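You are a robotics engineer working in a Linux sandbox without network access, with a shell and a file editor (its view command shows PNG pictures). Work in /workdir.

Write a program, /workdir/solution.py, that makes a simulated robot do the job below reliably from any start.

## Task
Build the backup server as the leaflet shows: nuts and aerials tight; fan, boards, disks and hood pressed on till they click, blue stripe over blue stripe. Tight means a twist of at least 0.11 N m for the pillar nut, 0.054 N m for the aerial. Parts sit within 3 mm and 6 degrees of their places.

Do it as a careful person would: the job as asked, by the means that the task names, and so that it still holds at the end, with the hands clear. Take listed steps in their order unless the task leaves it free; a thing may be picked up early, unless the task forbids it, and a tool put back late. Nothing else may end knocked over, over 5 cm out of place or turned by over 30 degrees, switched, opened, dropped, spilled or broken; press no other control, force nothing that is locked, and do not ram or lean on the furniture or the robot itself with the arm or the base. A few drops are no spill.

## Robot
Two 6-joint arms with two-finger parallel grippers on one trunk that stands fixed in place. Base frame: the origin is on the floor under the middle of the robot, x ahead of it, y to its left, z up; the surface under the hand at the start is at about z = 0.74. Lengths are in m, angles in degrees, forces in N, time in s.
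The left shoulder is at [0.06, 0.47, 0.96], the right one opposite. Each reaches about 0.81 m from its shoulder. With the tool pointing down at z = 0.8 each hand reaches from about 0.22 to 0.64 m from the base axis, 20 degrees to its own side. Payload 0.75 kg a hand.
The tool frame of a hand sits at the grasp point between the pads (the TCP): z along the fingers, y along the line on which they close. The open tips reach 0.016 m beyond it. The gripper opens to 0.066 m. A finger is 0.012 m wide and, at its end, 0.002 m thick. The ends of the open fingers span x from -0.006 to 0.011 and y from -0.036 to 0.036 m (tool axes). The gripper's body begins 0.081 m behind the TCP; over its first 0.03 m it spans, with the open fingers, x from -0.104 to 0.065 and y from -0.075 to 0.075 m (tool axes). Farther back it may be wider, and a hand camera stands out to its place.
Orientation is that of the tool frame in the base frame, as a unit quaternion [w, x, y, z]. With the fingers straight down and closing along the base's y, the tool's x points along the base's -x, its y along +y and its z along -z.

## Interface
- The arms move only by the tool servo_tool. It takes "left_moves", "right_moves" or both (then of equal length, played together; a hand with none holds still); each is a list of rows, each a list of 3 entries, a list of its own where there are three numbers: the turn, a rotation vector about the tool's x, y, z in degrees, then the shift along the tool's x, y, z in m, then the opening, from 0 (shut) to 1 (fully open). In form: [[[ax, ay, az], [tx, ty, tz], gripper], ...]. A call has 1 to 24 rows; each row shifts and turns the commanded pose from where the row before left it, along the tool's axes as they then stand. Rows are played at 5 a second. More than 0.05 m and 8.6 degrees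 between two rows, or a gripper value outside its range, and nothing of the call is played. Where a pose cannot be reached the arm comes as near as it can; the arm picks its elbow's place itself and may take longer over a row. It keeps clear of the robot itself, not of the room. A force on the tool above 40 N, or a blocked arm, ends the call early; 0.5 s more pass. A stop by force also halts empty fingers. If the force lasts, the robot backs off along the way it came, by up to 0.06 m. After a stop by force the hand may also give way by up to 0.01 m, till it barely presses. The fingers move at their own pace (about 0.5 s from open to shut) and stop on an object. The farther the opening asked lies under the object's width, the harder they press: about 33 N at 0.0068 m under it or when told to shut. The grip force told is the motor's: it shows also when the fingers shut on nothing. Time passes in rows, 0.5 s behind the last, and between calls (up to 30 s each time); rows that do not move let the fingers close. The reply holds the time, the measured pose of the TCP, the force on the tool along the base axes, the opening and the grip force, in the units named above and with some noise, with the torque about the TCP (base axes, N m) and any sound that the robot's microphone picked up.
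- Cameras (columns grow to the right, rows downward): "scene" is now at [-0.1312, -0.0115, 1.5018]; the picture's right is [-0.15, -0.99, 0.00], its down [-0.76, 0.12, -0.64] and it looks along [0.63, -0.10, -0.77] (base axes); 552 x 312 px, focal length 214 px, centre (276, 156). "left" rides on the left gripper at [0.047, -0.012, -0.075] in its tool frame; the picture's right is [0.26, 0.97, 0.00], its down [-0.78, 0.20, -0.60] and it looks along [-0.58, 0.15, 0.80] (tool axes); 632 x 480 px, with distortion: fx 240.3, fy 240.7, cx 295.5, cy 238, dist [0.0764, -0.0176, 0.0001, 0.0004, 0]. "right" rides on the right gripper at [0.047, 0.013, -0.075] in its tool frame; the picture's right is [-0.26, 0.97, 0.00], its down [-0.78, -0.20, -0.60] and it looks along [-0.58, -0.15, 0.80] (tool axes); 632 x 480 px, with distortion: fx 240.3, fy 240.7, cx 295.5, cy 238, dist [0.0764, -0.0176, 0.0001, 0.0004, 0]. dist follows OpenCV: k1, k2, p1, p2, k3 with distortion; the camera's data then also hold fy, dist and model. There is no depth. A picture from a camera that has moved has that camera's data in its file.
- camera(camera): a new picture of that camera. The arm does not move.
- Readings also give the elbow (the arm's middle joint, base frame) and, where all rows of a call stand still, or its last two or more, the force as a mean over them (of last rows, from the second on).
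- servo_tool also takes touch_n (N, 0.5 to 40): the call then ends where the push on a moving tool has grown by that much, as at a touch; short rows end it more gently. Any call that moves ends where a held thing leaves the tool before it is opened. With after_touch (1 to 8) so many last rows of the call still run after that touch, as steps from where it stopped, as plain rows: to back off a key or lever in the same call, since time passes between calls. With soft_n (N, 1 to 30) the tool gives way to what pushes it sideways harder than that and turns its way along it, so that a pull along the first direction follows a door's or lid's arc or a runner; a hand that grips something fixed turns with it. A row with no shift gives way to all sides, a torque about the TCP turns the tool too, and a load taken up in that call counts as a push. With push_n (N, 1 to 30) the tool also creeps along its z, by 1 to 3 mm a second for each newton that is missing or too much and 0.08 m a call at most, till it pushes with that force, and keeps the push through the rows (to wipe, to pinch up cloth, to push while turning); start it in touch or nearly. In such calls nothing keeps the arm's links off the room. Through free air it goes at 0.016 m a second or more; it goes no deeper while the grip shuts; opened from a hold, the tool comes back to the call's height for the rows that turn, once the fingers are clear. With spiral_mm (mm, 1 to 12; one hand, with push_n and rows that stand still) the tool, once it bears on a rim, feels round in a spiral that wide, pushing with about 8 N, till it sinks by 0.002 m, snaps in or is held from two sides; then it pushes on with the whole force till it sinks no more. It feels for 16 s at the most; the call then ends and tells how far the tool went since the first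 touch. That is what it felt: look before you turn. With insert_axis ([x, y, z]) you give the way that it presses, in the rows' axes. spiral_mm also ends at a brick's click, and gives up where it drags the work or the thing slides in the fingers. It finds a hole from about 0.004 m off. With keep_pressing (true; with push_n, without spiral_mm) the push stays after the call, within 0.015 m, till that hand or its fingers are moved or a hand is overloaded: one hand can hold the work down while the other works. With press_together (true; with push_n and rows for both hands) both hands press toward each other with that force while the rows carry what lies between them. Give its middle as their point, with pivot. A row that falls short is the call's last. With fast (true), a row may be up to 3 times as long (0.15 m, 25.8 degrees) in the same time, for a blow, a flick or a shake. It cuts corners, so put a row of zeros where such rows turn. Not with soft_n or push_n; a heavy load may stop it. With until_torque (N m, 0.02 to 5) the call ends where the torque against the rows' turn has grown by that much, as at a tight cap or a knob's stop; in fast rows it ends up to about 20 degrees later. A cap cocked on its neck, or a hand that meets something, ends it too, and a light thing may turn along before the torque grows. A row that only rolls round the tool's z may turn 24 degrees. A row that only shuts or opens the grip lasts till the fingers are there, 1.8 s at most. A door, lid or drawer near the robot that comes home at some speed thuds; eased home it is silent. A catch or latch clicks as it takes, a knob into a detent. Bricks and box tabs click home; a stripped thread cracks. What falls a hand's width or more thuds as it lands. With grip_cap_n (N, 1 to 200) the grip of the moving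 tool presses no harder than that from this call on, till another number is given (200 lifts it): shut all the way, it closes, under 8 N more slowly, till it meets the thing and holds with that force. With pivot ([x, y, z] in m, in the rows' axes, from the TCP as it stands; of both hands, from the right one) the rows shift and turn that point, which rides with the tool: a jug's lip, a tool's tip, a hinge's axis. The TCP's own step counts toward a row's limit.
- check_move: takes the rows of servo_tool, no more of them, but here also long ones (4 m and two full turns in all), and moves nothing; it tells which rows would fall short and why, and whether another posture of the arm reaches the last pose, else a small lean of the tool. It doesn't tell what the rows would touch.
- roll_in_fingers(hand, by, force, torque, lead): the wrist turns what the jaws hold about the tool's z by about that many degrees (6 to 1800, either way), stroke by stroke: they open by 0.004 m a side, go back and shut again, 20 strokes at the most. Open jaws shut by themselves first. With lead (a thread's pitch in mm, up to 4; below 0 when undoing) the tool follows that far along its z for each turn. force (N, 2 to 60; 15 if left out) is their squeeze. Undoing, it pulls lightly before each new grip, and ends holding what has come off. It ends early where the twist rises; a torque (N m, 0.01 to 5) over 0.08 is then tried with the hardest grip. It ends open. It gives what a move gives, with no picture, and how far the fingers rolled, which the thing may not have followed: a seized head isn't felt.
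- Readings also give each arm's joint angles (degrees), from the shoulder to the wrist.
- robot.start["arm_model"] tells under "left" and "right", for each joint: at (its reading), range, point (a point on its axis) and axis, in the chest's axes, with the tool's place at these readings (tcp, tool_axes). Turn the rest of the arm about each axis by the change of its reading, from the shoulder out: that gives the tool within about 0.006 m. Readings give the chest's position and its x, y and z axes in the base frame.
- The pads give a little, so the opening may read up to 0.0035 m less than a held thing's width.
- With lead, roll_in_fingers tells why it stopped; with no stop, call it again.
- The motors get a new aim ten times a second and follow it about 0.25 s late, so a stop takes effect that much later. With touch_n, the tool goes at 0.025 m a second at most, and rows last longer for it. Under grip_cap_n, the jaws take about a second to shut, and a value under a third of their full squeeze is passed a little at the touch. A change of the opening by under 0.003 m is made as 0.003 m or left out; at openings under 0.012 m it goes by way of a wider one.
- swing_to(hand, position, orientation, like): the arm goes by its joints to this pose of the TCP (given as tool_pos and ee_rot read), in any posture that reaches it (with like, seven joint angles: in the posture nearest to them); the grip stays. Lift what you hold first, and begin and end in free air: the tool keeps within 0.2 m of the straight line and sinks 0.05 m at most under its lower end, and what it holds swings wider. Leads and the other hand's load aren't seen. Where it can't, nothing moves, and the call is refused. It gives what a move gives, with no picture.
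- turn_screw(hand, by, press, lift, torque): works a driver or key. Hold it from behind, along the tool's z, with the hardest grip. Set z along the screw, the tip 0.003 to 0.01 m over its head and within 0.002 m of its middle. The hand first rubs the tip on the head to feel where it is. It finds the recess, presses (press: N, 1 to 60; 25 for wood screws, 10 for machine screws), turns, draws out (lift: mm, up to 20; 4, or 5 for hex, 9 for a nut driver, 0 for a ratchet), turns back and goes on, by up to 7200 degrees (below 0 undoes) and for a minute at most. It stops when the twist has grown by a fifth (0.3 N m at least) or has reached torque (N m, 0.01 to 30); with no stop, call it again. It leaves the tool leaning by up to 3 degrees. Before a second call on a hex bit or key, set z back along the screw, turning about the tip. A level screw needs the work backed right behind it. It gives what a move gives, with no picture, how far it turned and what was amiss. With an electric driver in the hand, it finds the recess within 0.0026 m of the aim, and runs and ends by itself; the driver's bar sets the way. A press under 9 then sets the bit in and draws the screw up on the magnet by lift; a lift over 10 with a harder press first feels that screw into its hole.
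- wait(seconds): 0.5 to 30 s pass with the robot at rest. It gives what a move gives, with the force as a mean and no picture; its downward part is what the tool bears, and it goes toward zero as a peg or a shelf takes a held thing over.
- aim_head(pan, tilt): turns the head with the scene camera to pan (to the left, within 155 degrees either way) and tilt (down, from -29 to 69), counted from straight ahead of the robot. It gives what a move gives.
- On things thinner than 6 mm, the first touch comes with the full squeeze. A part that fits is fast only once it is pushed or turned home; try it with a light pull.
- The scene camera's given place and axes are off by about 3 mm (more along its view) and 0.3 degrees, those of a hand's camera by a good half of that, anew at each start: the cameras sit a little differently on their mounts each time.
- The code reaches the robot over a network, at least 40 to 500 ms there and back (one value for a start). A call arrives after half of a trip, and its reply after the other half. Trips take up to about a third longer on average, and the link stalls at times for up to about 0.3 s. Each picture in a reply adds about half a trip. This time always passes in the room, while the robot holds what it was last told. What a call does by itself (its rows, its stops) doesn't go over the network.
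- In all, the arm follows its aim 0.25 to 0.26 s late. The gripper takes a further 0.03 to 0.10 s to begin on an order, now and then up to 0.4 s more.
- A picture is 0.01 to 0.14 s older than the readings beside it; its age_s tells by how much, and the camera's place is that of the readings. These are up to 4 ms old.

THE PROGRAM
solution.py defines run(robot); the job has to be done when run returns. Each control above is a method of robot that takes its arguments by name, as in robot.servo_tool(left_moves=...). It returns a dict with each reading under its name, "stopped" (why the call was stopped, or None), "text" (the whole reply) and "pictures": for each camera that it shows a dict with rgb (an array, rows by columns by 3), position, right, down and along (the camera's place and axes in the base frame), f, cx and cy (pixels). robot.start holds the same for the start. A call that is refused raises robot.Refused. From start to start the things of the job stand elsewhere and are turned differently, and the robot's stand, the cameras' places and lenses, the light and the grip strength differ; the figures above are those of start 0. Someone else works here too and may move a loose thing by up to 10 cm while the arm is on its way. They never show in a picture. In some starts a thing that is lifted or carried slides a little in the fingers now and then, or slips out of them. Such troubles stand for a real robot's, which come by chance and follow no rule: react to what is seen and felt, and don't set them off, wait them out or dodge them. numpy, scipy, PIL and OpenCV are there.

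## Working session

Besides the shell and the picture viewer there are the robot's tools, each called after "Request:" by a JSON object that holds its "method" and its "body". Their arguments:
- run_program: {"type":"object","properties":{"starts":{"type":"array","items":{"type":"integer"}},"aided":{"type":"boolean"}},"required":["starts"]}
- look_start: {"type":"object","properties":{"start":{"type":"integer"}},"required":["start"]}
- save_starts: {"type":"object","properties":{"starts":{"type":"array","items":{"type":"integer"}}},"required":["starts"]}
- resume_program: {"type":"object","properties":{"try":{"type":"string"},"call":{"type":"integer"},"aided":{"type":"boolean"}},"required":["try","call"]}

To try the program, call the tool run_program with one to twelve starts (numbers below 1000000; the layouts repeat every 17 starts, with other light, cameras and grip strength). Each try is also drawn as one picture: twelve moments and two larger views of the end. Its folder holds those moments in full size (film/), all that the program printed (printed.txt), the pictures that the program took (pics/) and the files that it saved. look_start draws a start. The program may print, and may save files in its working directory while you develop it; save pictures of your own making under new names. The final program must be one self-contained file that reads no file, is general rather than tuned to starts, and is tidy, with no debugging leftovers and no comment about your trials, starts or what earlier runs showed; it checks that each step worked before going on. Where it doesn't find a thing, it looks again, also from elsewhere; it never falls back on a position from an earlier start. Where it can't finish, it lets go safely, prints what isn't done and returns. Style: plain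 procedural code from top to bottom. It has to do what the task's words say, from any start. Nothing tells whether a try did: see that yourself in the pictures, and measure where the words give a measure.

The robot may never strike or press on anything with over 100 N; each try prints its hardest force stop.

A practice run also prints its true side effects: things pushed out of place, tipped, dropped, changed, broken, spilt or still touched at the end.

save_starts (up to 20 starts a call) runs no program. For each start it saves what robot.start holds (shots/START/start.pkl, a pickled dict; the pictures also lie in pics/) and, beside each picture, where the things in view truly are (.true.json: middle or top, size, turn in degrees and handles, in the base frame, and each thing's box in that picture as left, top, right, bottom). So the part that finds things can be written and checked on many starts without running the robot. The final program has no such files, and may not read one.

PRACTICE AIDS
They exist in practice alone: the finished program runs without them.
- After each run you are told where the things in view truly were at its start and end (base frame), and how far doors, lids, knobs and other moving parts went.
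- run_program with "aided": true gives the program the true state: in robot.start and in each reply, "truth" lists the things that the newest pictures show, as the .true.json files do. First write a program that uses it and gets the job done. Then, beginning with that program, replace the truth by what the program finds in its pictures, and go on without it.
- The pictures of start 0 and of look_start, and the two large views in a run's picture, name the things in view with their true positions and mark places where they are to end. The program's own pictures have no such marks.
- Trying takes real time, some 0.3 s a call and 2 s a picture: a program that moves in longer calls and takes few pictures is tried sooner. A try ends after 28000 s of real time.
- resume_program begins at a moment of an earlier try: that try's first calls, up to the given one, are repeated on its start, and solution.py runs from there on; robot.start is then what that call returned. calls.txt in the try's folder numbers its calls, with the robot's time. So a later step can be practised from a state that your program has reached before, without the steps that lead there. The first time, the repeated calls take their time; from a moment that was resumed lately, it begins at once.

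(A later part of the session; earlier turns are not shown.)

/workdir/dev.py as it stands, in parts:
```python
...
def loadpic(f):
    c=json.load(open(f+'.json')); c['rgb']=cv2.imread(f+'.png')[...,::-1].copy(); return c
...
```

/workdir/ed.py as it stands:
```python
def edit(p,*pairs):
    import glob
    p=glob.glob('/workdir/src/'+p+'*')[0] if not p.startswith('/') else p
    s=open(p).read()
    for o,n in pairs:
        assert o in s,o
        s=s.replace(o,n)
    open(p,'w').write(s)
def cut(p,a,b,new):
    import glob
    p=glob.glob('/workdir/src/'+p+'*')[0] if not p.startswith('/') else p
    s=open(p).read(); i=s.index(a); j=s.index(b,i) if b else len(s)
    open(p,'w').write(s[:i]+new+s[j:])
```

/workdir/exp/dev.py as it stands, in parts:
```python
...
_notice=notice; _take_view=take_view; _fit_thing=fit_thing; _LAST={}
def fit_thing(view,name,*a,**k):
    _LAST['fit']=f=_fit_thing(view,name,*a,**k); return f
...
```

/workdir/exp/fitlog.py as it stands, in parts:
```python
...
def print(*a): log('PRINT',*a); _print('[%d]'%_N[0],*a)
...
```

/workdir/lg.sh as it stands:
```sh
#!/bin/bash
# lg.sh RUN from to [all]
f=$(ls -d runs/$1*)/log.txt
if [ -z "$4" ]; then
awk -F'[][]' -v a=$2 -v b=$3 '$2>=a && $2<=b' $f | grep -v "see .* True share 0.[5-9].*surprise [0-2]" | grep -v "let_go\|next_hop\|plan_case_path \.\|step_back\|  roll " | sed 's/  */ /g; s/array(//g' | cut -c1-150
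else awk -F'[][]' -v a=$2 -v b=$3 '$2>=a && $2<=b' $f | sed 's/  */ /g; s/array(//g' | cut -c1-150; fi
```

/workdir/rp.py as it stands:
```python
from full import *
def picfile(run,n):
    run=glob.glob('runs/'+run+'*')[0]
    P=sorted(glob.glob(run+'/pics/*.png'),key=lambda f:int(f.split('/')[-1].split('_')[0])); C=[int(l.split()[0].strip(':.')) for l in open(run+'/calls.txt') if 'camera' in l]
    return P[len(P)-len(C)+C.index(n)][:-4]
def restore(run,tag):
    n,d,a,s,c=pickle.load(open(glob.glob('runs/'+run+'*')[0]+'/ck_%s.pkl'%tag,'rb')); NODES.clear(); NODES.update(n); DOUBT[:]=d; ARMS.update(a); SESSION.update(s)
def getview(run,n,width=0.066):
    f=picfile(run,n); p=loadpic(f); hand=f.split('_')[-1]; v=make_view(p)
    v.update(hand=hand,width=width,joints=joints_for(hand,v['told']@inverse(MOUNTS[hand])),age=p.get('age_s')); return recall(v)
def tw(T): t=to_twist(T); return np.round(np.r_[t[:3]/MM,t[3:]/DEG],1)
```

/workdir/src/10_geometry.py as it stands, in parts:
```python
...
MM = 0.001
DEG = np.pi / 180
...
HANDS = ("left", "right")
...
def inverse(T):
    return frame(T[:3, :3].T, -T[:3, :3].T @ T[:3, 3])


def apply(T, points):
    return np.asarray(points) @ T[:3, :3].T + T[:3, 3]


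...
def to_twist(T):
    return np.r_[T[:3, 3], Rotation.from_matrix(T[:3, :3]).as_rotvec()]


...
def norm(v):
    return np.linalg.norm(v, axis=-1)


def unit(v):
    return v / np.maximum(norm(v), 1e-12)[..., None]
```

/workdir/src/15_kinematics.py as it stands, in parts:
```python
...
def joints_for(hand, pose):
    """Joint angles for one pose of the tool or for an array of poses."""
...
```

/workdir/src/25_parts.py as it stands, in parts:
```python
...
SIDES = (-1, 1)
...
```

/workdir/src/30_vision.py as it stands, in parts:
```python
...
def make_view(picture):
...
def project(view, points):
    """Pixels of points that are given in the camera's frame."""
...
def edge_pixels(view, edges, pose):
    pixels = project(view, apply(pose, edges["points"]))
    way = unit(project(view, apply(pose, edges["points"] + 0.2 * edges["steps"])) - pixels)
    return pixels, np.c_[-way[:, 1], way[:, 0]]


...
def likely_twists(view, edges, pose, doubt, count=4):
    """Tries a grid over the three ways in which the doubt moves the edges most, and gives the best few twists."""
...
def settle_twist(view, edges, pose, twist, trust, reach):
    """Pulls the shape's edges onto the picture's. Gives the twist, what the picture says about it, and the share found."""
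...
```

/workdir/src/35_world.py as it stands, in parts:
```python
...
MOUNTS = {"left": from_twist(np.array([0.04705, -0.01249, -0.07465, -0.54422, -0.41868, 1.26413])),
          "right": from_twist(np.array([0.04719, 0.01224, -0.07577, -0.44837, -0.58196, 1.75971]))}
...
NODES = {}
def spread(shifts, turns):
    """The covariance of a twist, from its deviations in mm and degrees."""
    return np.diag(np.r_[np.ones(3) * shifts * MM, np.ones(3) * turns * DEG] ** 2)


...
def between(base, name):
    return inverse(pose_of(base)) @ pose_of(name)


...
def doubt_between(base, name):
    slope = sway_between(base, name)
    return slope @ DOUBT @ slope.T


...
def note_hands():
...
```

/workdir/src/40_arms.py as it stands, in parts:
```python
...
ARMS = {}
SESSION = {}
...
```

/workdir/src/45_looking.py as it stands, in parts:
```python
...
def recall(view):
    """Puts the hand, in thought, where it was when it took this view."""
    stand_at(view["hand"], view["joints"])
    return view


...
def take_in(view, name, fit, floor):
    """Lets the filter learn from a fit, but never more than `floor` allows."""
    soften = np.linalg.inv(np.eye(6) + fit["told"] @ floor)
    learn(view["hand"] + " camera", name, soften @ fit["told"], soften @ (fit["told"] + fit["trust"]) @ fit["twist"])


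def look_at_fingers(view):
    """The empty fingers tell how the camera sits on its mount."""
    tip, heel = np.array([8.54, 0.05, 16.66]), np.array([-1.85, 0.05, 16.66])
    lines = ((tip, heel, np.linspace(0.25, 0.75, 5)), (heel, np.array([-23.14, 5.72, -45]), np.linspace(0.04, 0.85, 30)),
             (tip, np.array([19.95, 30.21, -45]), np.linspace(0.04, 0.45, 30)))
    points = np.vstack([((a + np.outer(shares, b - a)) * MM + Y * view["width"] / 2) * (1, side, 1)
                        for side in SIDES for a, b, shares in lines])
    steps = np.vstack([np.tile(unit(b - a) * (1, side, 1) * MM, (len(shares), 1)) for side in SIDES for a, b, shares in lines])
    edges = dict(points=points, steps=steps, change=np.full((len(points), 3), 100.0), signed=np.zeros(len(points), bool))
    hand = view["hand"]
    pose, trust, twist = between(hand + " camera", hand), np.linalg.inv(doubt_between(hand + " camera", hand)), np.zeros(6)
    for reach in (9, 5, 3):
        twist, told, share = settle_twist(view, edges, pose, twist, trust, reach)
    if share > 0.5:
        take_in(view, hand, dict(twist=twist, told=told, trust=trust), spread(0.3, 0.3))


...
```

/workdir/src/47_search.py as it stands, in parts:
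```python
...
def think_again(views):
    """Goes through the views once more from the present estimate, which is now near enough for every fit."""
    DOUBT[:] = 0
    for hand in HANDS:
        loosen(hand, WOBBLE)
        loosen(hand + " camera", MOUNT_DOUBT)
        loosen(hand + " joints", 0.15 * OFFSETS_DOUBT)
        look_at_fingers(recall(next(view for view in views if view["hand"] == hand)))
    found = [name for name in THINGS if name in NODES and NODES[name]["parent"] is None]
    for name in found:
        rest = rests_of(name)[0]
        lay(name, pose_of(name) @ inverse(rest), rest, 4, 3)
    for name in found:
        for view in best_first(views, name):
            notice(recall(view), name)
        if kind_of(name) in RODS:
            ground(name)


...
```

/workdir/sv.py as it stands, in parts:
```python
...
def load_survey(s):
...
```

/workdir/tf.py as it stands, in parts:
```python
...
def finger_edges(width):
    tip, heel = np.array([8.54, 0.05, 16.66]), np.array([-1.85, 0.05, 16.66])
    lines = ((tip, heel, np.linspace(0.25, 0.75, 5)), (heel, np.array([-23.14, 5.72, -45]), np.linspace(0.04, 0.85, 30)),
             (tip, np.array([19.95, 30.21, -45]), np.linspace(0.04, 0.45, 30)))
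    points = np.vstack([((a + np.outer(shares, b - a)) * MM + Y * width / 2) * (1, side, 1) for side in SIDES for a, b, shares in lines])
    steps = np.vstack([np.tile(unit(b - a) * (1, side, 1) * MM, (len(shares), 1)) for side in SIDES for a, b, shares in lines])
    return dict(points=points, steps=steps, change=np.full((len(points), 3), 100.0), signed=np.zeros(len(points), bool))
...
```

```bash
cd /workdir; for s in 0 1 2 3; do echo == $s; grep -n "PRINT\|<\|BUILT" runs/042_start$s/log.txt | sed 's/  */ /g' | cut -c1-130 | cut -d: -f2- | head -48; done
```

```text
== 0
[221] PRINT Setback with the processor: the processor does not go in
[267] PRINT Setback with the processor: the processor does not go in
[331] PRINT Setback with the processor: the processor is off its seat
[360] BUILT processor True calls 341 real 851 true [0.357, 0.033, 0.76] yaw 179.0 tilt 0 est-true [-4. -1. -0.]
[391] BUILT heat sink True calls 31 real 55 true [0.356, 0.033, 0.775] yaw -1.0 tilt 0 est-true [-3. -0. 0.]
[478] BUILT nut 1 True calls 87 real 202 true [0.35, 0.087, 0.783] yaw -68.0 tilt 0 est-true [-3. -0. -0.]
[512] PRINT Setback with the nut 2: the nut 2 is not where it was
[565] PRINT Setback with the nut 2: the nut 2 is not where it was
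[711] <servo_tool> stopped in row 4 (left hand): the held thing left the tool; the commanded pose is now the measured one ['st
[714] PRINT Setback with the nut 2: the case is not where it was
[765] BUILT nut 2 True calls 287 real 682 true [0.36, -0.011, 0.783] yaw 1.0 tilt 0 est-true [-3. 1. 2.]
[792] <servo_tool> None ['heard: snap']
[796] BUILT fan True calls 31 real 76 true [0.358, 0.033, 0.79] yaw 90.0 tilt 0 est-true [-3. 0. 0.]
[818] <servo_tool> None ['heard: snap']
[822] BUILT wireless card True calls 26 real 67 true [0.393, 0.088, 0.768] yaw -180.0 tilt 1 est-true [-3. 1. 0.]
[844] <servo_tool> None ['heard: snap']
[848] BUILT memory 1 True calls 26 real 68 true [0.404, 0.033, 0.767] yaw -180.0 tilt 0 est-true [-3. 1. 1.]
[879] <servo_tool> None ['heard: snap']
[883] BUILT memory 2 True calls 35 real 102 true [0.312, 0.034, 0.767] yaw -180.0 tilt 0 est-true [-3. -0. 0.]
[909] <servo_tool> None ['heard: snap']
[913] BUILT disk 1 True calls 30 real 72 true [0.28, 0.034, 0.787] yaw -180.0 tilt 0 est-true [-3. -0. 0.]
[936] <servo_tool> None ['heard: snap']
[940] BUILT disk 2 True calls 27 real 65 true [0.248, 0.034, 0.787] yaw 180.0 tilt 0 est-true [-4. -1. 0.]
[948] <servo_tool> stopped in row 6 (right hand): the force on the tool passed its limit at 43 N (the readings are from after 
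[949] PRINT Setback with the hood: the right hand met something
[962] PRINT Setback with the hood: the hood is not where it was
[987] <servo_tool> stopped in row 4 (right hand): the force on the tool passed its limit at 44 N (the readings are from after 
[988] PRINT Setback with the hood: the right hand met something
[1018] <servo_tool> stopped in row 4 (right hand): the force on the tool passed its limit at 44 N (the readings are from after
[1019] PRINT Setback with the hood: the right hand met something
[1047] <servo_tool> None ['heard: snap']
[1051] BUILT hood True calls 111 real 307 true [0.328, 0.027, 0.802] yaw 174.0 tilt 0 est-true [-2. 0. -2.]
[1086] PRINT Setback with the aerial 1: the aerial 1 is not where it was
[1142] <servo_tool> None ['heard: pop']
[1180] <servo_tool> None ['heard: thud']
[1197] BUILT aerial 1 True calls 146 real 299 true [0.399, -0.031, 0.883] yaw 109.0 tilt 0 est-true [-5. 3. -2.]
[1209] PRINT Setback with the aerial 2: the aerial 2 is not where it was
[1260] PRINT Setback with the aerial 2: no grip leads the aerial 2 to its seat
[1275] PRINT Setback with the aerial 2: no grip leads the aerial 2 to its seat
[1291] PRINT Setback with the aerial 2: no grip leads the aerial 2 to its seat
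[1291] PRINT Setback with the aerial 2: no grip leads the aerial 2 to its seat
[1291] PRINT Setback with the aerial 2: no grip leads the aerial 2 to its seat
[1307] PRINT Setback with the aerial 2: no grip leads the aerial 2 to its seat
[1324] PRINT Setback with the aerial 2: no grip leads the aerial 2 to its seat
[1343] PRINT Setback with the aerial 2: no grip leads the aerial 2 to its seat
[1358] PRINT Setback with the aerial 2: no grip leads the aerial 2 to its seat
[1358] BUILT aerial 2 False calls 161 real 348 true [0.354, -0.057, 0.746] yaw -106.0 tilt 93 est-true [-51. 4. 8.]
[1359] PRINT Not done: aerial 2
== 1
[183] BUILT processor True calls 164 real 390 true [0.387, 0.099, 0.76] yaw -112.0 tilt 0 est-true [ 4. -1. -0.]
[204] BUILT heat sink True calls 21 real 44 true [0.387, 0.099, 0.775] yaw -112.0 tilt 0 est-true [ 4. -1. 0.]
[328] BUILT nut 1 True calls 124 real 282 true [0.347, 0.121, 0.783] yaw 43.0 tilt 0 est-true [ 4. -1. 0.]
[448] BUILT nut 2 True calls 120 real 230 true [0.425, 0.095, 0.783] yaw -80.0 tilt 0 est-true [ 3. -1. 0.]
[470] <servo_tool> None ['heard: snap']
[474] BUILT fan True calls 26 real 56 true [0.382, 0.112, 0.79] yaw 70.0 tilt 0 est-true [ 3. -2. 0.]
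[493] <servo_tool> None ['heard: snap']
[497] BUILT wireless card True calls 23 real 53 true [0.343, 0.163, 0.768] yaw -110.0 tilt 1 est-true [ 3. -1. 1.]
[522] <servo_tool> None ['heard: snap']
[526] BUILT memory 1 True calls 29 real 78 true [0.398, 0.155, 0.767] yaw -109.0 tilt 0 est-true [ 4. -1. 1.]
[547] <servo_tool> None ['heard: snap']
[551] BUILT memory 2 True calls 25 real 58 true [0.367, 0.068, 0.767] yaw -109.0 tilt 0 est-true [ 4. -1. 1.]
[574] <servo_tool> None ['heard: snap']
[578] BUILT disk 1 True calls 27 real 68 true [0.356, 0.038, 0.787] yaw -110.0 tilt 0 est-true [ 4. -1. 1.]
[606] <servo_tool> None ['heard: snap']
[610] BUILT disk 2 True calls 32 real 85 true [0.345, 0.008, 0.787] yaw -109.0 tilt 0 est-true [ 4. -1. 1.]
[655] <servo_tool> None ['heard: snap']
[659] BUILT hood True calls 49 real 153 true [0.371, 0.08, 0.802] yaw -110.0 tilt 0 est-true [ 4. -0. -1.]
[736] PRINT Setback with the aerial 1: the case does not slide
[814] PRINT Setback with the aerial 1: the case does not slide
[891] PRINT Setback with the aerial 1: the case does not slide
[915] PRINT Setback with the aerial 1: the case is not where it was
[1006] PRINT Setback with the aerial 1: the case does not slide
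[1069] PRINT Setback with the aerial 1: the case is out of reach
[1069] PRINT Setback with the aerial 1: the case is out of reach
[1069] PRINT Setback with the aerial 1: the case is out of reach
[1069] PRINT Setback with the aerial 1: the case is out of reach
[1069] PRINT Setback with the aerial 1: the case is out of reach
[1069] BUILT aerial 1 False calls 410 real 909 true [0.319, -0.213, 0.796] yaw -99.0 tilt 0 est-true [ 3. -2. 0.]
[1070] PRINT Not done: aerial 1, aerial 2
== 2
[111] <servo_tool> stopped in row 8 (left hand): the held thing left the tool; the commanded pose is now the measured one ['sto
[112] PRINT Setback with the processor: the case is not where it was
[177] BUILT processor True calls 158 real 356 true [0.431, 0.084, 0.76] yaw 34.0 tilt 0 est-true [ 2. 1. -0.]
[204] BUILT heat sink True calls 27 real 66 true [0.43, 0.084, 0.775] yaw 33.0 tilt 0 est-true [3. 0. 0.]
[302] BUILT nut 1 True calls 98 real 194 true [0.444, 0.049, 0.783] yaw 164.0 tilt 0 est-true [2. 1. 0.]
[418] BUILT nut 2 True calls 116 real 228 true [0.398, 0.137, 0.783] yaw -177.0 tilt 0 est-true [2. 1. 0.]
[444] <servo_tool> None ['heard: snap']
[448] BUILT fan True calls 30 real 49 true [0.416, 0.098, 0.79] yaw 115.0 tilt 0 est-true [2. 1. 0.]
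[481] <servo_tool> None ['heard: snap']
[485] BUILT wireless card True calls 37 real 98 true [0.41, 0.033, 0.769] yaw 26.0 tilt 2 est-true [ 1. 1. -0.]
[538] PRINT Setback with the memory 1: the memory 1 does not go in
[581] PRINT Setback with the memory 1: the memory 1 does not go in
[582] PRINT Setback with the memory 1: the case is out of reach
[615] <servo_tool> None ['heard: snap']
[619] BUILT memory 1 True calls 134 real 499 true [0.377, 0.076, 0.767] yaw 26.0 tilt 0 est-true [2. 3. 1.]
[647] <servo_tool> None ['heard: snap']
[651] BUILT memory 2 True calls 32 real 66 true [0.46, 0.117, 0.767] yaw 26.0 tilt 1 est-true [2. 2. 1.]
[686] PRINT Setback with the disk 1: the disk 1 does not go down
[711] PRINT Setback with the disk 1: the disk 1 has not clicked
[722] PRINT Setback with the disk 1: the case is not where it was
[754] PRINT Setback with the disk 1: the case is not where it was
[789] PRINT Setback with the disk 1: the case is not where it was
[821] PRINT Setback with the disk 1: the case is not where it was
[854] PRINT Setback with the disk 1: the case is not where it was
[889] PRINT Setback with the disk 1: the case is not where it was
[924] PRINT Setback with the disk 1: the case is not where it was
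[959] PRINT Setback with the disk 1: the case is not where it was
[959] BUILT disk 1 False calls 308 real 656 true [0.492, 0.124, 0.794] yaw 35.0 tilt 9 est-true [ 5. -3. -7.]
[960] <servo_tool> stopped in row 7 (left hand): the arm was blocked; the commanded pose is now the measured one []
[961] PRINT Setback with the disk 2: the left hand met something
[965] PRINT Setback with the disk 2: the case is not where it was
[1033] <servo_tool> None ['heard: snap']
[1037] BUILT disk 2 True calls 78 real 240 true [0.504, 0.156, 0.792] yaw 46.0 tilt 5 est-true [ 2. 1. -2.]
[1105] PRINT Setback with the hood: the case is not where it was
[1167] PRINT Setback with the hood: the case is not where it was
[1180] PRINT Setback with the hood: there is no free way for the right hand
[1180] PRINT Setback with the hood: there is no free way for the right hand
[1201] PRINT Setback with the hood: the case is not where it was
[1205] PRINT Setback with the hood: the case is not where it was
[1271] PRINT Setback with the hood: the case is out of reach
[1272] PRINT Setback with the hood: the case is out of reach
[1272] PRINT Setback with the hood: the case is out of reach
[1272] PRINT Setback with the hood: the case is out of reach
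[1272] BUILT hood False calls 235 real 681 true [0.289, -0.469, 0.978] yaw 179.0 tilt 23 est-true [ 3. 2. -3.]
[1289] PRINT Not done: disk 1, hood, aerial 1, aerial 2
== 3
[85] PRINT Setback with the processor: the case is not where it was
[106] PRINT Setback with the processor: the fan is not where it was
[232] BUILT processor True calls 213 real 513 true [0.364, 0.058, 0.76] yaw 72.0 tilt 0 est-true [-0. 2. -0.]
[247] <servo_tool> stopped in row 4 (left hand): the held thing left the tool; the commanded pose is now the measured one ['st
[248] PRINT Setback with the heat sink: the heat sink is not where it was
[276] PRINT Setback with the heat sink: the heat sink is not where it was
[310] PRINT Setback with the heat sink: the heat sink is nowhere to be seen
[326] PRINT Setback with the heat sink: no grip leads the heat sink to its seat
[326] PRINT Setback with the heat sink: no grip leads the heat sink to its seat
[348] PRINT Setback with the heat sink: no grip leads the heat sink to its seat
[348] PRINT Setback with the heat sink: no grip leads the heat sink to its seat
[348] PRINT Setback with the heat sink: no grip leads the heat sink to its seat
[366] PRINT Setback with the heat sink: no grip leads the heat sink to its seat
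[366] PRINT Setback with the heat sink: no grip leads the heat sink to its seat
[366] BUILT heat sink False calls 134 real 312 true [0.328, 0.399, 0.763] yaw -3.0 tilt 90 est-true [ 345. -296. 50.]
[368] PRINT Not done: heat sink, nut 1, nut 2, fan, wireless card, memory 1, memory 2, disk 1, disk 2, hood, aerial 1, aerial 
```

```bash
cd /workdir; ./lg.sh 042_start3 232 280 all; sed -n '232,248p' runs/042_start3/calls.txt | cut -c1-140; echo; ./lg.sh 042_start0 700 716 all;  sed -n '705,713p' runs/042_start0/calls.txt | cut -c1-140; echo; ./lg.sh 042_start2 100 113 all; for s in 0 1 2 3; do tail -2 runs/042_start$s/calls.txt | cut -c1-80; done
```

```text
[232] see case True share 0.66 n 789 surprise 1.2 [ 0.2 0. 0.3 -0. 0. -0. ]
[232] see processor True share 0.60 n 194 surprise 0.7 [ 0.5 0.4 -0.7 0.2 -0.1 0.6]
[232] BUILT processor True calls 213 real 513 true [0.364, 0.058, 0.76] yaw 72.0 tilt 0 est-true [-0. 2. -0.]
[232] CHECKPOINT done processor call 232
[232] next_hop heat sink . .
[232] next_hop done 0s 
[232] pick left heat sink [320 403 740 180 0] lean 0 w 46
[237] see heat sink True share 0.81 n 583 surprise 1.4 [ 0. -0.1 -1.3 -0.1 0.1 0. ]
[239] see heat sink True share 0.75 n 570 surprise 1.0 [-0.3 0.1 0. -0. 0. 0. ]
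[244] pick done 21s ('F [ 3.3 -1.2 -0.4] T [-0.09 0.07 0.06] w 45.1 sq 33', [-0.9, 0. , 0. , -0. , -0.3, -0. ]))
[246] see heat sink False share 0.18 n 476 surprise 2.9 [-0. -1.9 -1.5 -1.4 -0.2 0.2]
[246] see heat sink True share 0.71 n 571 surprise 3.5 [ -0.3 -0.1 -12.2 0. 0.8 0.2]
[246] line_up left [-33 0 22 0 0] 0.013999999999999999
[247] <servo_tool> stopped in row 4 (left hand): the held thing left the tool; the commanded pose is now the measured one ['stopped in row 4 (left han
[248] lose heat sink
[248] PRINT Setback with the heat sink: the heat sink is not where it was
[248] step_back
[249] find heat sink
[265] find done 31s ([320., 402., 740.]), 'true [0.324, 0.399, 0.753] yaw -3.0 tilt 0 est-true [-4. 3. -0.]')
[265] next_hop heat sink . .
[265] next_hop done 0s 
[265] pick left heat sink [320 402 740 178 0] lean 0 w 46
[268] see heat sink True share 0.81 n 579 surprise 1.8 [ 0.9 1.5 -1.2 -0.2 0.1 -0.2]
[270] see heat sink True share 0.62 n 538 surprise 5.1 [-1.2 0.2 0.6 0. -0.7 0.2]
[276] lose heat sink
[276] PRINT Setback with the heat sink: the heat sink is not where it was
[276] step_back
[277] find heat sink
232 476.7 s camera
233 478.3 s servo_tool
234 484.2 s servo_tool
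235 489.7 s servo_tool
236 490.6 s servo_tool
237 490.8 s camera
238 493.2 s servo_tool
239 493.5 s camera
240 495.6 s servo_tool
241 496.9 s servo_tool
242 498.3 s servo_tool
243 499.6 s servo_tool
244 501.5 s servo_tool
245 503.8 s servo_tool
246 504.0 s camera
247 506.8 s servo_tool
248 507.8 s swing_to

[700] take_again done 10s ('F [ 2.4 -4.1 0.1] T [ 0.01 0.11 -0.02] w 14.4 sq 33', [-0.2, 0.4, 40.2]), 'true [0.353, 0.01, 0.783] yaw 102.0 tilt 0 est-
[701] roll -54 twist 0.26 w 14.6
[702] roll -51 twist 0.14 w 14.4
[703] roll -48 twist 0.17 w 14.4
[704] roll -45 twist 0.18 w 14.4
[705] roll -42 twist 0.15 w 14.6
[706] roll 46 twist 0.15 w 14.4
[707] roll 50 twist 0.16 w 14.6
[708] roll 52 twist 0.24 w 14.6
[709] roll 55 twist 0.21 w 14.6
[710] roll 58 twist 0.26 w 14.6
[711] <servo_tool> stopped in row 4 (left hand): the held thing left the tool; the commanded pose is now the measured one ['stopped in row 4 (left han
[712] roll 143 twist -0.01 w 0.0
[712] take_again left nut 2
[713] roll -155 twist -0.12 w 24.1
[714] see case False share 0.09 n 680 surprise 3.8 [-4.8 -1.1 -1.4 0. 0.4 1.6]
[714] see case False share 0.15 n 705 surprise 3.1 [-9.4 2.4 0.1 0.1 0. -2.4]
[714] lose case
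[714] PRINT Setback with the nut 2: the case is not where it was
[714] step_back
[715] find case
705 1415.9 s servo_tool
706 1417.3 s servo_tool
707 1418.3 s servo_tool
708 1419.2 s servo_tool
709 1420.1 s servo_tool
710 1421.0 s servo_tool
711 1422.9 s servo_tool
712 1423.8 s swing_to
713 1427.5 s servo_tool

[100] pick done 23s ('F [ 7. -6. 0.3] T [0.16 0.1 0.04] w 9.2 sq 30', [-2. , 0. , 1.7, 0. , -0.2, -0. ]))
[102] see case True share 0.69 n 754 surprise 0.7 [-0.5 -0.3 -1.8 0.4 1.4 -0.7]
[102] sliding [582. 60. 740. 1.] [-2.3 -0.3 1.4 -1.5 -0.6 0.1] F [11.8 -5.8 -0.2] T [-0.03 0.05 -0.13] w 9.2 sq 30
[104] see case True share 0.69 n 754 surprise 0.3 [ 0.1 1. 0. -0.1 -0.1 0.8]
[104] sliding [548. 64. 740. 2.] [-2.3 -0.2 1.6 -1. -0.4 -0.6] F [10.9 -1.8 0. ] T [ 0.16 -0.07 0.02] w 9.2 sq 30
[106] see case True share 0.71 n 750 surprise 0.0 [ 0. -0.1 -0.1 0. 0. -0.1]
[106] sliding [523. 68. 740. 1.] [-2.3 -0.2 1.7 -1. -0.4 -0.5] F [ 9.3 -1.9 -1.1] T [-0.03 -0.12 0.17] w 9.2 sq 29
[108] see case True share 0.71 n 756 surprise 0.5 [-0. -1.6 -0. 0.2 -0. -1.2]
[108] sliding [507. 80. 740. -1.] [-2.3 -0.4 1.8 -1.5 -0.6 0.5] F [ 8.5 -7. 0. ] T [-0.09 0. -0.15] w 9.2 sq 31
[110] see case True share 0.72 n 765 surprise 0.9 [-0.2 -2.9 -0.3 -0.1 0.2 -2.2]
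[110] sliding [494. 87. 740. 4.] [-2.4 -0.7 1.8 -2.5 -0.4 2.4] F [ 8. -3.9 0.6] T [ 0.01 -0.05 -0.35] w 9.5 sq 30
[111] <servo_tool> stopped in row 8 (left hand): the held thing left the tool; the commanded pose is now the measured one ['stopped in row 8 (left han
[112] lose case
[112] PRINT Setback with the processor: the case is not where it was
[112] step_back
1358 2603.8 s camera
1359 2611.6 s servo_tool
1069 1826.9 s camera
1070 1842.2 s servo_tool
1288 2332.7 s servo_tool
1289 2336.3 s servo_tool
367 764.4 s servo_tool
368 768.7 s servo_tool
```

```bash
cd /workdir; cat t_search.py dev.py full.py tf.py ed.py ckcam.py allmock.sh; ls runs | tr '\n' ' '; ls /tmp/world*.pkl | wc -l
```

```text
from sv import *
def err(name,P,T):
    k=kind_of(name); c=apply(P,(shape_of(name)['low']+shape_of(name)['high'])/2)
    t=min(T[k],key=lambda t:norm(t['centre'][:2]-c[:2])); sym={'fan':90,'heat sink':180,'nut':360}.get(k,360)
    dy=(heading(P)/DEG-t['yaw']+sym/2)%sym-sym/2 if k!='nut' else np.arccos(P[2,2])/DEG-t['tilt']
    return '%d,%d,%d/%d'%(*np.round((c-t['centre'])*1000,0),round(dy))
def survey_offline(s):
    SESSION.update(taken=set()); [ARMS.setdefault(h,dict(width=0.066)) for h in HANDS]
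    V,T=load_survey(s); note_hands()
    for h in HANDS: look_at_fingers(recall([v for v in V if v['hand']==h][0]))
    N=('case','hood','card holder','peg holder','fan','heat sink','nut 1','nut 2')
    ok=[search(name,V,rests_of(name)[:1]) for name in N]
    think_again(V)
    return V,T,N,ok
if __name__=='__main__':
  ims=[]
  for s in map(int,sys.argv[1:]):
    t0=time.time(); V,T,N,ok=survey_offline(s)
    print(s,' '.join(n[:4]+':'+(err(n,pose_of(n),T) if o else 'MISSING') for n,o in zip(N,ok)),round(time.time()-t0),flush=True)
    if all(ok):
        map_the_table(V); pickle.dump((NODES,DOUBT,dict(SESSION)),open(f'/tmp/world{s}.pkl','wb'))
import sys, json, glob, pickle, os
sys.path.insert(0,'/workdir')
for _f in sorted(glob.glob('/workdir/src/[1-3]*.py')): exec(compile(open(_f).read(),_f,'exec'))
np.set_printoptions(precision=3, suppress=True, linewidth=200)
def loadpic(f):
    c=json.load(open(f+'.json')); c['rgb']=cv2.imread(f+'.png')[...,::-1].copy(); return c
def draw(view, items, scale=2, box=None, width=1.0):
    im=cv2.resize(view['rgb'][...,::-1],None,fx=scale,fy=scale,interpolation=cv2.INTER_CUBIC)
    for e,pose in items:
        if not len(e['points']): continue
        px=project(view,apply(pose,e['points']))
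        w=edge_misfit(view,e,pose,width)[1] if 'places' in e else np.ones(len(px))
        for p,ww in zip(px,w):
            cv2.circle(im,tuple(int(v) for v in np.round((p+0.5)*scale*8-4)),8,(0,255,0) if ww>0.3 else (255,0,255),-1,cv2.LINE_AA,3)
    if box: im=im[int(box[1]*scale):int(box[3]*scale),int(box[0]*scale):int(box[2]*scale)]
    return im
from mont import mont
from dev import *
for _f in sorted(glob.glob('/workdir/src/[4-9]*.py')): exec(compile(open(_f).read(),_f,'exec'))
from plot import panel
from full import *
d='runs/042_start0/pics/'
def finger_edges(width):
    tip, heel = np.array([8.54, 0.05, 16.66]), np.array([-1.85, 0.05, 16.66])
    lines = ((tip, heel, np.linspace(0.25, 0.75, 5)), (heel, np.array([-23.14, 5.72, -45]), np.linspace(0.04, 0.85, 30)),
             (tip, np.array([19.95, 30.21, -45]), np.linspace(0.04, 0.45, 30)))
    points = np.vstack([((a + np.outer(shares, b - a)) * MM + Y * width / 2) * (1, side, 1) for side in SIDES for a, b, shares in lines])
    steps = np.vstack([np.tile(unit(b - a) * (1, side, 1) * MM, (len(shares), 1)) for side in SIDES for a, b, shares in lines])
    return dict(points=points, steps=steps, change=np.full((len(points), 3), 100.0), signed=np.zeros(len(points), bool))
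n,D,a,s,c=pickle.load(open('runs/042_start0/ck_survey.pkl','rb'))
ims=[]
for f in ('017_right','021_right'):
    v=make_view(loadpic(d+f)); e=finger_edges(0.0659)
    ims.append(draw(v,[(e,inverse(n['right camera']['pose']))],2,(0,120,632,480)))
    ims.append(draw(v,[(e,inverse(MOUNTS['right']))],2,(0,120,632,480)))
mont([cv2.resize(i,None,fx=0.7,fy=0.7,interpolation=cv2.INTER_AREA) for i in ims],'v/a.png',2)
def edit(p,*pairs):
    import glob
    p=glob.glob('/workdir/src/'+p+'*')[0] if not p.startswith('/') else p
    s=open(p).read()
    for o,n in pairs:
        assert o in s,o
        s=s.replace(o,n)
    open(p,'w').write(s)
def cut(p,a,b,new):
    import glob
    p=glob.glob('/workdir/src/'+p+'*')[0] if not p.startswith('/') else p
    s=open(p).read(); i=s.index(a); j=s.index(b,i) if b else len(s)
    open(p,'w').write(s[:i]+new+s[j:])
import sys,glob,pickle
from full import *
np.set_printoptions(precision=2,suppress=True,linewidth=200)
for run in sys.argv[1:]:
  for d in glob.glob('runs/'+run+'*'):
    cks=sorted([(pickle.load(open(f,'rb')),f) for f in glob.glob(d+'/ck_*.pkl')],key=lambda c:c[0][4])
    print(d)
    for (n,D,a,s,c),f in cks:
        out=[]
        for h in HANDS:
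            t=to_twist(inverse(MOUNTS[h])@n[h+' camera']['pose']); sd=np.sqrt(np.diag(D)[SLOT[h+' camera']])
            out.append('%s cam %s %s sd %s off %s'%(h[0],np.round(t[:3]/MM,1),np.round(t[3:]/DEG,2),np.round(sd[:3]/MM,1),np.round(n[h]['offsets']/DEG,1)))
        print('%4d %-12s'%(c,f.split('ck_')[1][:-4][-12:]),' | '.join(out))
export OMP_NUM_THREADS=1 OPENBLAS_NUM_THREADS=1
(python3 mock.py 23 0 1 2 3 4 5 7 8 > /tmp/a.txt 2>&1 &  python3 mock.py 9 10 11 12 13 14 15 16 > /tmp/b.txt 2>&1; wait; cat /tmp/a.txt /tmp/b.txt); python3 -c "
from mont import mont
mont([f'/tmp/plan{s}.png' for s in (0,1,2,3,4,5,23,7,8,9,10,11,12,13,14,15,16)],'v/a.png',4,0.9)"
002_start1 003_start0 004_start0 005_start0 006_start10 006_start6 008_start0 008_start6 009_start0 009_start23 010_start0 011_start1 011_start24 012_start0 013_start0 014_start40 015_start8 016_start0 016_start1 016_start2 016_start3 016_start4 016_start5 016_start6 016_start7 016_start8 017_start10 017_start11 017_start12 017_start13 017_start14 017_start15 017_start16 017_start23 017_start9 018_start8 019_start8 020_start10 021_start11 021_start3 021_start7 022_start11 023_start11 024_start11 025_start11 026_start11 027_start11 028_start11 029_start11 030_start11 031_start11 032_start11 033_start11 034_start11 035_start11 036_start11 037_start11 038_start11 039_start11 040_start11 041_start11 042_start0 042_start1 042_start2 042_start3 17
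```

```bash
cd /workdir; cat > /tmp/e1.py <<'EOF'
from ed import *
cut('45_','def look_at_fingers','def fit_thing','''def finger_edges(view, pose):
    """Points on those outlines of the two fingers that stand dark against what lies behind them."""
    tip, heel = np.array([8.54, 0.05, 16.66]), np.array([-1.85, 0.05, 16.66])
    lines = ((tip, heel, np.linspace(0.25, 0.75, 5)), (heel, np.array([-23.14, 5.72, -45]), np.linspace(0.04, 0.85, 30)),
             (tip, np.array([19.95, 30.21, -45]), np.linspace(0.04, 0.45, 30)))
    points = np.vstack([a + np.outer(shares, b - a) for a, b, shares in lines]) * MM + Y * view["width"] / 2
    steps = np.vstack([np.tile(unit(b - a), (len(shares), 1)) for a, b, shares in lines]) * MM
    points, steps, inside = (np.vstack([v * (1, side, 1) for side in SIDES]) for v in (points, steps, 0 * points + points.mean(0)))
    edges = dict(points=points, steps=steps, signed=np.ones(len(points), bool))
    pixels, normals = edge_pixels(view, edges, pose)
    outward = np.sign(((pixels - project(view, apply(pose, inside))) * normals).sum(1))
    return dict(edges, change=np.outer(outward, (150.0, 150, 150)))


def look_at_fingers(view):
    """The empty fingers tell how the camera sits on its mount."""
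    hand = view["hand"]
    pose, doubt = between(hand + " camera", hand), doubt_between(hand + " camera", hand)
    edges, trust = finger_edges(view, pose), np.linalg.inv(doubt)
    twist, told, share = settle_twist(view, edges, pose, likely_twists(view, edges, pose, doubt, 1)[0], trust, 3)
    if share > 0.5:
        take_in(view, hand, dict(twist=twist, told=told, trust=trust), spread(0.3, 0.3))


def calibrate(views):
    """Looks at each hand's fingers before the brightest background that its views offer."""
    for hand in HANDS:
        own = [view for view in views if view["hand"] == hand]
        merged = dict(own[-1], image=np.max([view["image"] for view in own], axis=0))
        merged.pop("slopes", None)
        look_at_fingers(recall(merged))


''')
edit('47_',('''        look_at_fingers(recall(next(view for view in views if view["hand"] == hand)))
''','''    calibrate(views)
'''),('''        for hand in HANDS:
            look_at_fingers(recall(next(view for view in views[::-1] if view["hand"] == hand)))
''','''        calibrate(views)
'''))
edit('/workdir/t_search.py',("    for h in HANDS: look_at_fingers(recall([v for v in V if v['hand']==h][0]))\n","    calibrate(V)\n"))
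EOF
PYTHONPATH=. python3 /tmp/e1.py; cat sv.py; cat > tf2.py <<'EOF'
from sv import *
from rp import picfile
SESSION.update(taken=set()); [ARMS.setdefault(h,dict(width=0.066)) for h in HANDS]
_st=settle_twist
def views_of(s):
    if isinstance(s,int): return load_survey(s)[0]
    V=[]
    for f in sorted(glob.glob('runs/'+s+'/pics/*.png'))[:10]:
        h=f[:-4].split('_')[-1]
        if h in HANDS and not f.split('/')[-1].startswith('000'):
            v=make_view(loadpic(f[:-4])); v.update(hand=h,width=0.0659,joints=joints_for(h,v['told']@inverse(MOUNTS[h]))); V.append(v)
    return V
import builtins
G=look_at_fingers.__globals__
def st(*a):
    r=_st(*a); SH.append(r[2]); return r
G['settle_twist']=st
for s in ['042_start%d'%i for i in range(4)]+[0,1,2,3,4,5,7,8,9,10,11,12,13,14,15,16,23]:
    V=views_of(s); note_hands(); SH=[]; calibrate(V)
    t0={h:NODES[h+' camera']['pose'].copy() for h in HANDS}
    out=' | '.join(str(np.round(to_twist(inverse(MOUNTS[h])@t0[h])/np.r_[[MM]*3,[DEG]*3],1)) for h in HANDS)
    for v in V: look_at_fingers(recall(v))
    print(s,len(V),out,np.round(SH,1),[np.round(norm(to_twist(inverse(t0[h])@NODES[h+' camera']['pose'])[:3])/MM,1) for h in HANDS])
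EOF
python3 tf2.py
```

```text
from full import *
import time
RUNS={s:f'runs/016_start{s}' for s in range(9)}; RUNS.update({s:f'runs/017_start{s}' for s in (23,9,10,11,12,13,14,15,16)})
KIND={'server case':'case','server hood':'hood','slotted holder':'card holder','peg holder':'peg holder','cooling fan':'fan','pillar nut':'nut','heat sink':'heat sink','processor':'processor','aerial':'aerial','hard disk':'disk','memory module':'memory','wireless card':'wireless card'}
def load_survey(s):
    L=pickle.load(open(RUNS[s]+'/survey.pkl','rb')); V=[]; T={}
    for l in L:
        for t in l['truth']:
            if t['name'] in KIND: T[(KIND[t['name']],)+tuple(np.round(t['centre'],2))]=t
        if l['hand']=='scene': continue
        v=make_view(l['pic']); h=l['hand']; v.update(hand=h,width=l['width'],joints=joints_for(h,v['told']@inverse(MOUNTS[h]))); V.append(v)
    out={}
    for k,t in T.items(): out.setdefault(k[0],[]).append(t)
    return V,out
042_start0 7 [ 0.3 -1.6 -2.9  0.1  0.1 -0. ] | [ 2.7 -0.8  1.7  0.   0.1  0.1] [1.  1.  0.8 0.7 1.  0.9 0.8 0.9 0.9] [np.float64(0.1), np.float64(0.2)]
042_start1 7 [-0.4 -1.8  0.7  0.1  0.1 -0. ] | [-0.2  0.4  0.3 -0.1 -0.   0.1] [1.  1.  0.9 0.8 0.9 0.8 0.9 0.9 0.9] [np.float64(0.2), np.float64(0.0)]
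042_start2 7 [-1.6  2.2 -2.8 -0.1  0.  -0.1] | [-2.4  1.1  0.4 -0.1 -0.1 -0. ] [1.  1.  0.9 0.8 0.9 0.9 0.8 0.9 0.8] [np.float64(0.3), np.float64(0.1)]
042_start3 7 [-0.7 -0.3  1.7 -0.1  0.  -0.1] | [ 0.5 -1.   0.6  0.1 -0.   0. ] [1.  1.  0.9 0.9 0.9 0.9 0.9 0.9 0.8] [np.float64(0.2), np.float64(0.1)]
0 8 [ 0.3 -1.6 -3.   0.1  0.1 -0. ] | [ 2.7 -0.9  1.7  0.   0.1  0.1] [1.  1.  0.8 0.9 0.9 0.9 0.9 0.9 0.9 0.9] [np.float64(0.1), np.float64(0.2)]
1 8 [-0.4 -1.8  0.7  0.1  0.  -0. ] | [-0.2  0.3  0.4 -0.1 -0.   0.1] [1.  1.  0.9 0.8 0.8 0.9 0.9 0.8 0.8 0.8] [np.float64(0.2), np.float64(0.0)]
2 8 [-1.6  2.3 -3.  -0.1  0.  -0.1] | [-2.4  1.1  0.2 -0.1 -0.1 -0. ] [1.  1.  0.9 0.9 0.8 0.9 0.9 0.9 0.8 0.9] [np.float64(0.3), np.float64(0.2)]
3 8 [-0.7 -0.3  1.5 -0.1  0.  -0.1] | [ 0.5 -1.   0.5  0.1  0.   0.1] [0.9 1.  0.8 0.8 0.8 0.9 0.9 0.8 0.9 0.8] [np.float64(0.2), np.float64(0.1)]
4 8 [-0.1  0.1 -3.8 -0.   0.1 -0. ] | [ 1.1 -0.8 -0.3 -0.1  0.  -0. ] [1.  0.9 0.9 0.8 0.9 0.9 0.7 0.9 0.8 0.8] [np.float64(0.2), np.float64(0.3)]
5 8 [-1.5 -1.1 -1.3  0.1 -0.  -0.1] | [-0.5  0.1 -2.8 -0.  -0.   0.1] [1.  1.  0.9 0.8 0.9 0.9 0.9 0.8 0.7 0.9] [np.float64(0.2), np.float64(0.1)]
7 8 [-0.6  0.  -0.7  0.   0.   0. ] | [ 2.5  1.4  0.3 -0.   0.1  0. ] [1.  1.  0.9 0.8 0.8 0.9 0.9 0.8 0.7 0.8] [np.float64(0.1), np.float64(0.2)]
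8 8 [ 0.5  2.  -0.1 -0.   0.  -0. ] | [ 1.2  0.3  5.7 -0.   0.1 -0. ] [0.9 0.9 0.9 0.7 0.9 0.8 0.8 0.8 0.7 0.8] [np.float64(0.2), np.float64(0.1)]
9 7 [-0.2  0.4 -2.5  0.   0.  -0.1] | [ 0.8 -1.7 -4.1  0.1  0.   0.1] [1.  1.  0.9 0.9 0.9 0.9 0.9 0.8 0.8] [np.float64(0.1), np.float64(0.2)]
10 7 [ 0.  -0.3 -4.6  0.   0.1 -0.1] | [ 1.2 -0.2  1.8  0.   0.   0.1] [1.  1.  0.8 0.8 0.8 0.8 0.8 0.9 0.9] [np.float64(0.2), np.float64(0.1)]
11 7 [ 0.4  0.4 -2.1  0.   0.  -0.1] | [ 0.1  0.3  2.2  0.  -0.  -0.1] [1.  1.  0.8 0.8 0.8 0.9 0.8 0.9 0.8] [np.float64(0.2), np.float64(0.1)]
12 7 [ 0.7  0.  -1.5 -0.   0.  -0.1] | [-0.3 -0.1 -3.1 -0.  -0.   0.1] [1.  0.9 0.8 0.9 0.9 0.8 0.8 0.8 0.8] [np.float64(0.1), np.float64(0.2)]
13 7 [ 0.1  0.3  1.8  0.  -0.  -0.1] | [ 0.5  0.7  1.6 -0.1  0.   0. ] [0.9 1.  0.9 0.9 0.8 0.8 0.9 0.9 0.9] [np.float64(0.1), np.float64(0.0)]
14 7 [-1.   0.9 -0.8 -0.1 -0.1 -0. ] | [ 0.6 -0.4  2.5  0.  -0.   0.1] [1.  1.  0.9 0.8 0.9 0.8 0.8 0.9 0.9] [np.float64(0.0), np.float64(0.1)]
15 7 [-0.6 -0.  -0.9 -0.   0.  -0.1] | [ 0.7 -1.3  1.4 -0.   0.   0.1] [1.  1.  0.9 0.8 0.9 0.9 0.9 0.9 0.8] [np.float64(0.2), np.float64(0.2)]
16 7 [ 0.1 -0.9  1.3  0.   0.1 -0. ] | [ 0.7 -1.6  1.8  0.  -0.   0. ] [1.  0.9 0.8 0.8 0.9 0.9 0.8 0.9 0.8] [np.float64(0.1), np.float64(0.2)]
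23 7 [-0.6  1.1  2.7 -0.  -0.  -0. ] | [-0.1 -1.3  0.5  0.   0.   0. ] [1.  0.9 0.7 0.9 0.9 0.9 0.8 0.8 0.8] [np.float64(0.1), np.float64(0.1)]
```

```bash
cd /workdir; ./lg.sh 042_start0 1052 1200 | cut -c1-135 | grep -v "see hood True\|done 0s" | head -90
```

```text
[1062] pick done 25s ('F [ 3.1 3.4 -0.4] T [0. 0.03 0.01] w 8.4 sq 33', [-0.1, -0. , -0.1, -0. , -0.3, -0. ]))
[1064] see aerial 1 True share 0.60 n 40 surprise 3.3 [1.4 1. 0.6 0.6 0.5 0. ]
[1064] line_up right [ -75 52 89 -150 0] 0.0098
[1067] see aerial 1 True share 0.47 n 38 surprise 1.4 [-0.1 0.2 0.3 0.1 0.3 0. ]
[1069] see aerial 1 True share 0.48 n 40 surprise 1.2 [-0. 0.1 0.3 0. 0.3 0. ]
[1073] line_up done 22s [ 2.3 -0.2 -1.3 0.6 -1.1 -0. ]
[1074] push to 3.8 2N -> [-3.1 -6.1 5.5] [ 0.9 -1.4 -0.1] F [6.8 9.3 1.9] T [ 0. -0.11 0.02] w 8.2 sq 33
[1076] push to 3.8 2N -> [-1.5 -3.7 4.9] [ 0.8 -1.2 -0. ] F [ 5. 7.1 -0.1] T [ 0.01 -0.03 0.06] w 8.2 sq 33
[1078] take_again right aerial 1
[1086] lose aerial 1
[1086] PRINT Setback with the aerial 1: the aerial 1 is not where it was
[1086] find aerial 1
[1120] find done 59s ([ 313., -276., 754.]), 'true [0.312, -0.279, 0.796] yaw -90.0 tilt 0 est-true [1. 3. 0.]')
[1120] pick right aerial 1 [ 313 -276 754 0 0] lean 0 w 9
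[1131] pick done 15s ('F [0.3 1.4 5.8] T [ 0. 0.03 -0.03] w 8.6 sq 33', [ 0.5, 0. , -4.1, 0. , 0.1, -0. ]))
[1133] see aerial 1 True share 0.69 n 21 surprise 3.1 [-0.4 -1.8 0.7 -1.4 0. 0. ]
[1133] line_up right [-75 52 89 30 0] 0.0098
[1136] see aerial 1 True share 0.43 n 33 surprise 1.3 [ 1.1 -0.1 -0.1 -0.1 -1. -0. ]
[1138] see aerial 1 True share 0.43 n 33 surprise 0.4 [ 0.2 0.1 -0.2 0. -0. -0. ]
[1141] line_up done 22s [ 0.9 0.1 -4.5 1.4 -0.9 -0. ]
[1142] <servo_tool> None ['heard: pop']
[1142] push to 3.8 2N -> [-4.5 -0.5 3.9] [ 0. 0.5 -0.2] F [-0.2 -1.7 23.4] T [-0.04 0.23 0.05] w 8.7 sq 32
[1144] take_again right aerial 1
[1151] take_again done 11s ('F [ 0.1 0.9 -0.8] T [-0.02 -0.05 0.05] w 8.4 sq 33', [-1.3, -2.4, 81.1]), 'true [0.399, -0.031, 0.884] yaw
[1154] take_again right aerial 1
[1161] take_again done 12s ('F [4.9 4.6 0.3] T [ 0.02 -0.04 0.02] w 8.2 sq 34', [-3.6, -1.7, 78.7]), 'true [0.399, -0.031, 0.884] yaw -
[1164] take_again right aerial 1
[1171] take_again done 10s ('F [-2.4 -3.4 1. ] T [-0.01 0.02 -0.01] w 9.5 sq 33', [ 2.6, -3.1, 56.8]), 'true [0.399, -0.031, 0.883] yaw
[1180] <servo_tool> None ['heard: thud']
[1182] take_again right aerial 1
[1189] take_again done 12s ('F [ 6.4 7.5 -0.4] T [-0.19 0.12 0.02] w 8.6 sq 33', [-1.2, -1.4, 76.3]), 'true [0.399, -0.031, 0.883] yaw 
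[1197] BUILT aerial 1 True calls 146 real 299 true [0.399, -0.031, 0.883] yaw 109.0 tilt 0 est-true [-5. 3. -2.]
[1197] CHECKPOINT done aerial 1 call 1197
[1197] pick right aerial 2 [ 311 -277 754 -90 0] lean 0 w 9
```

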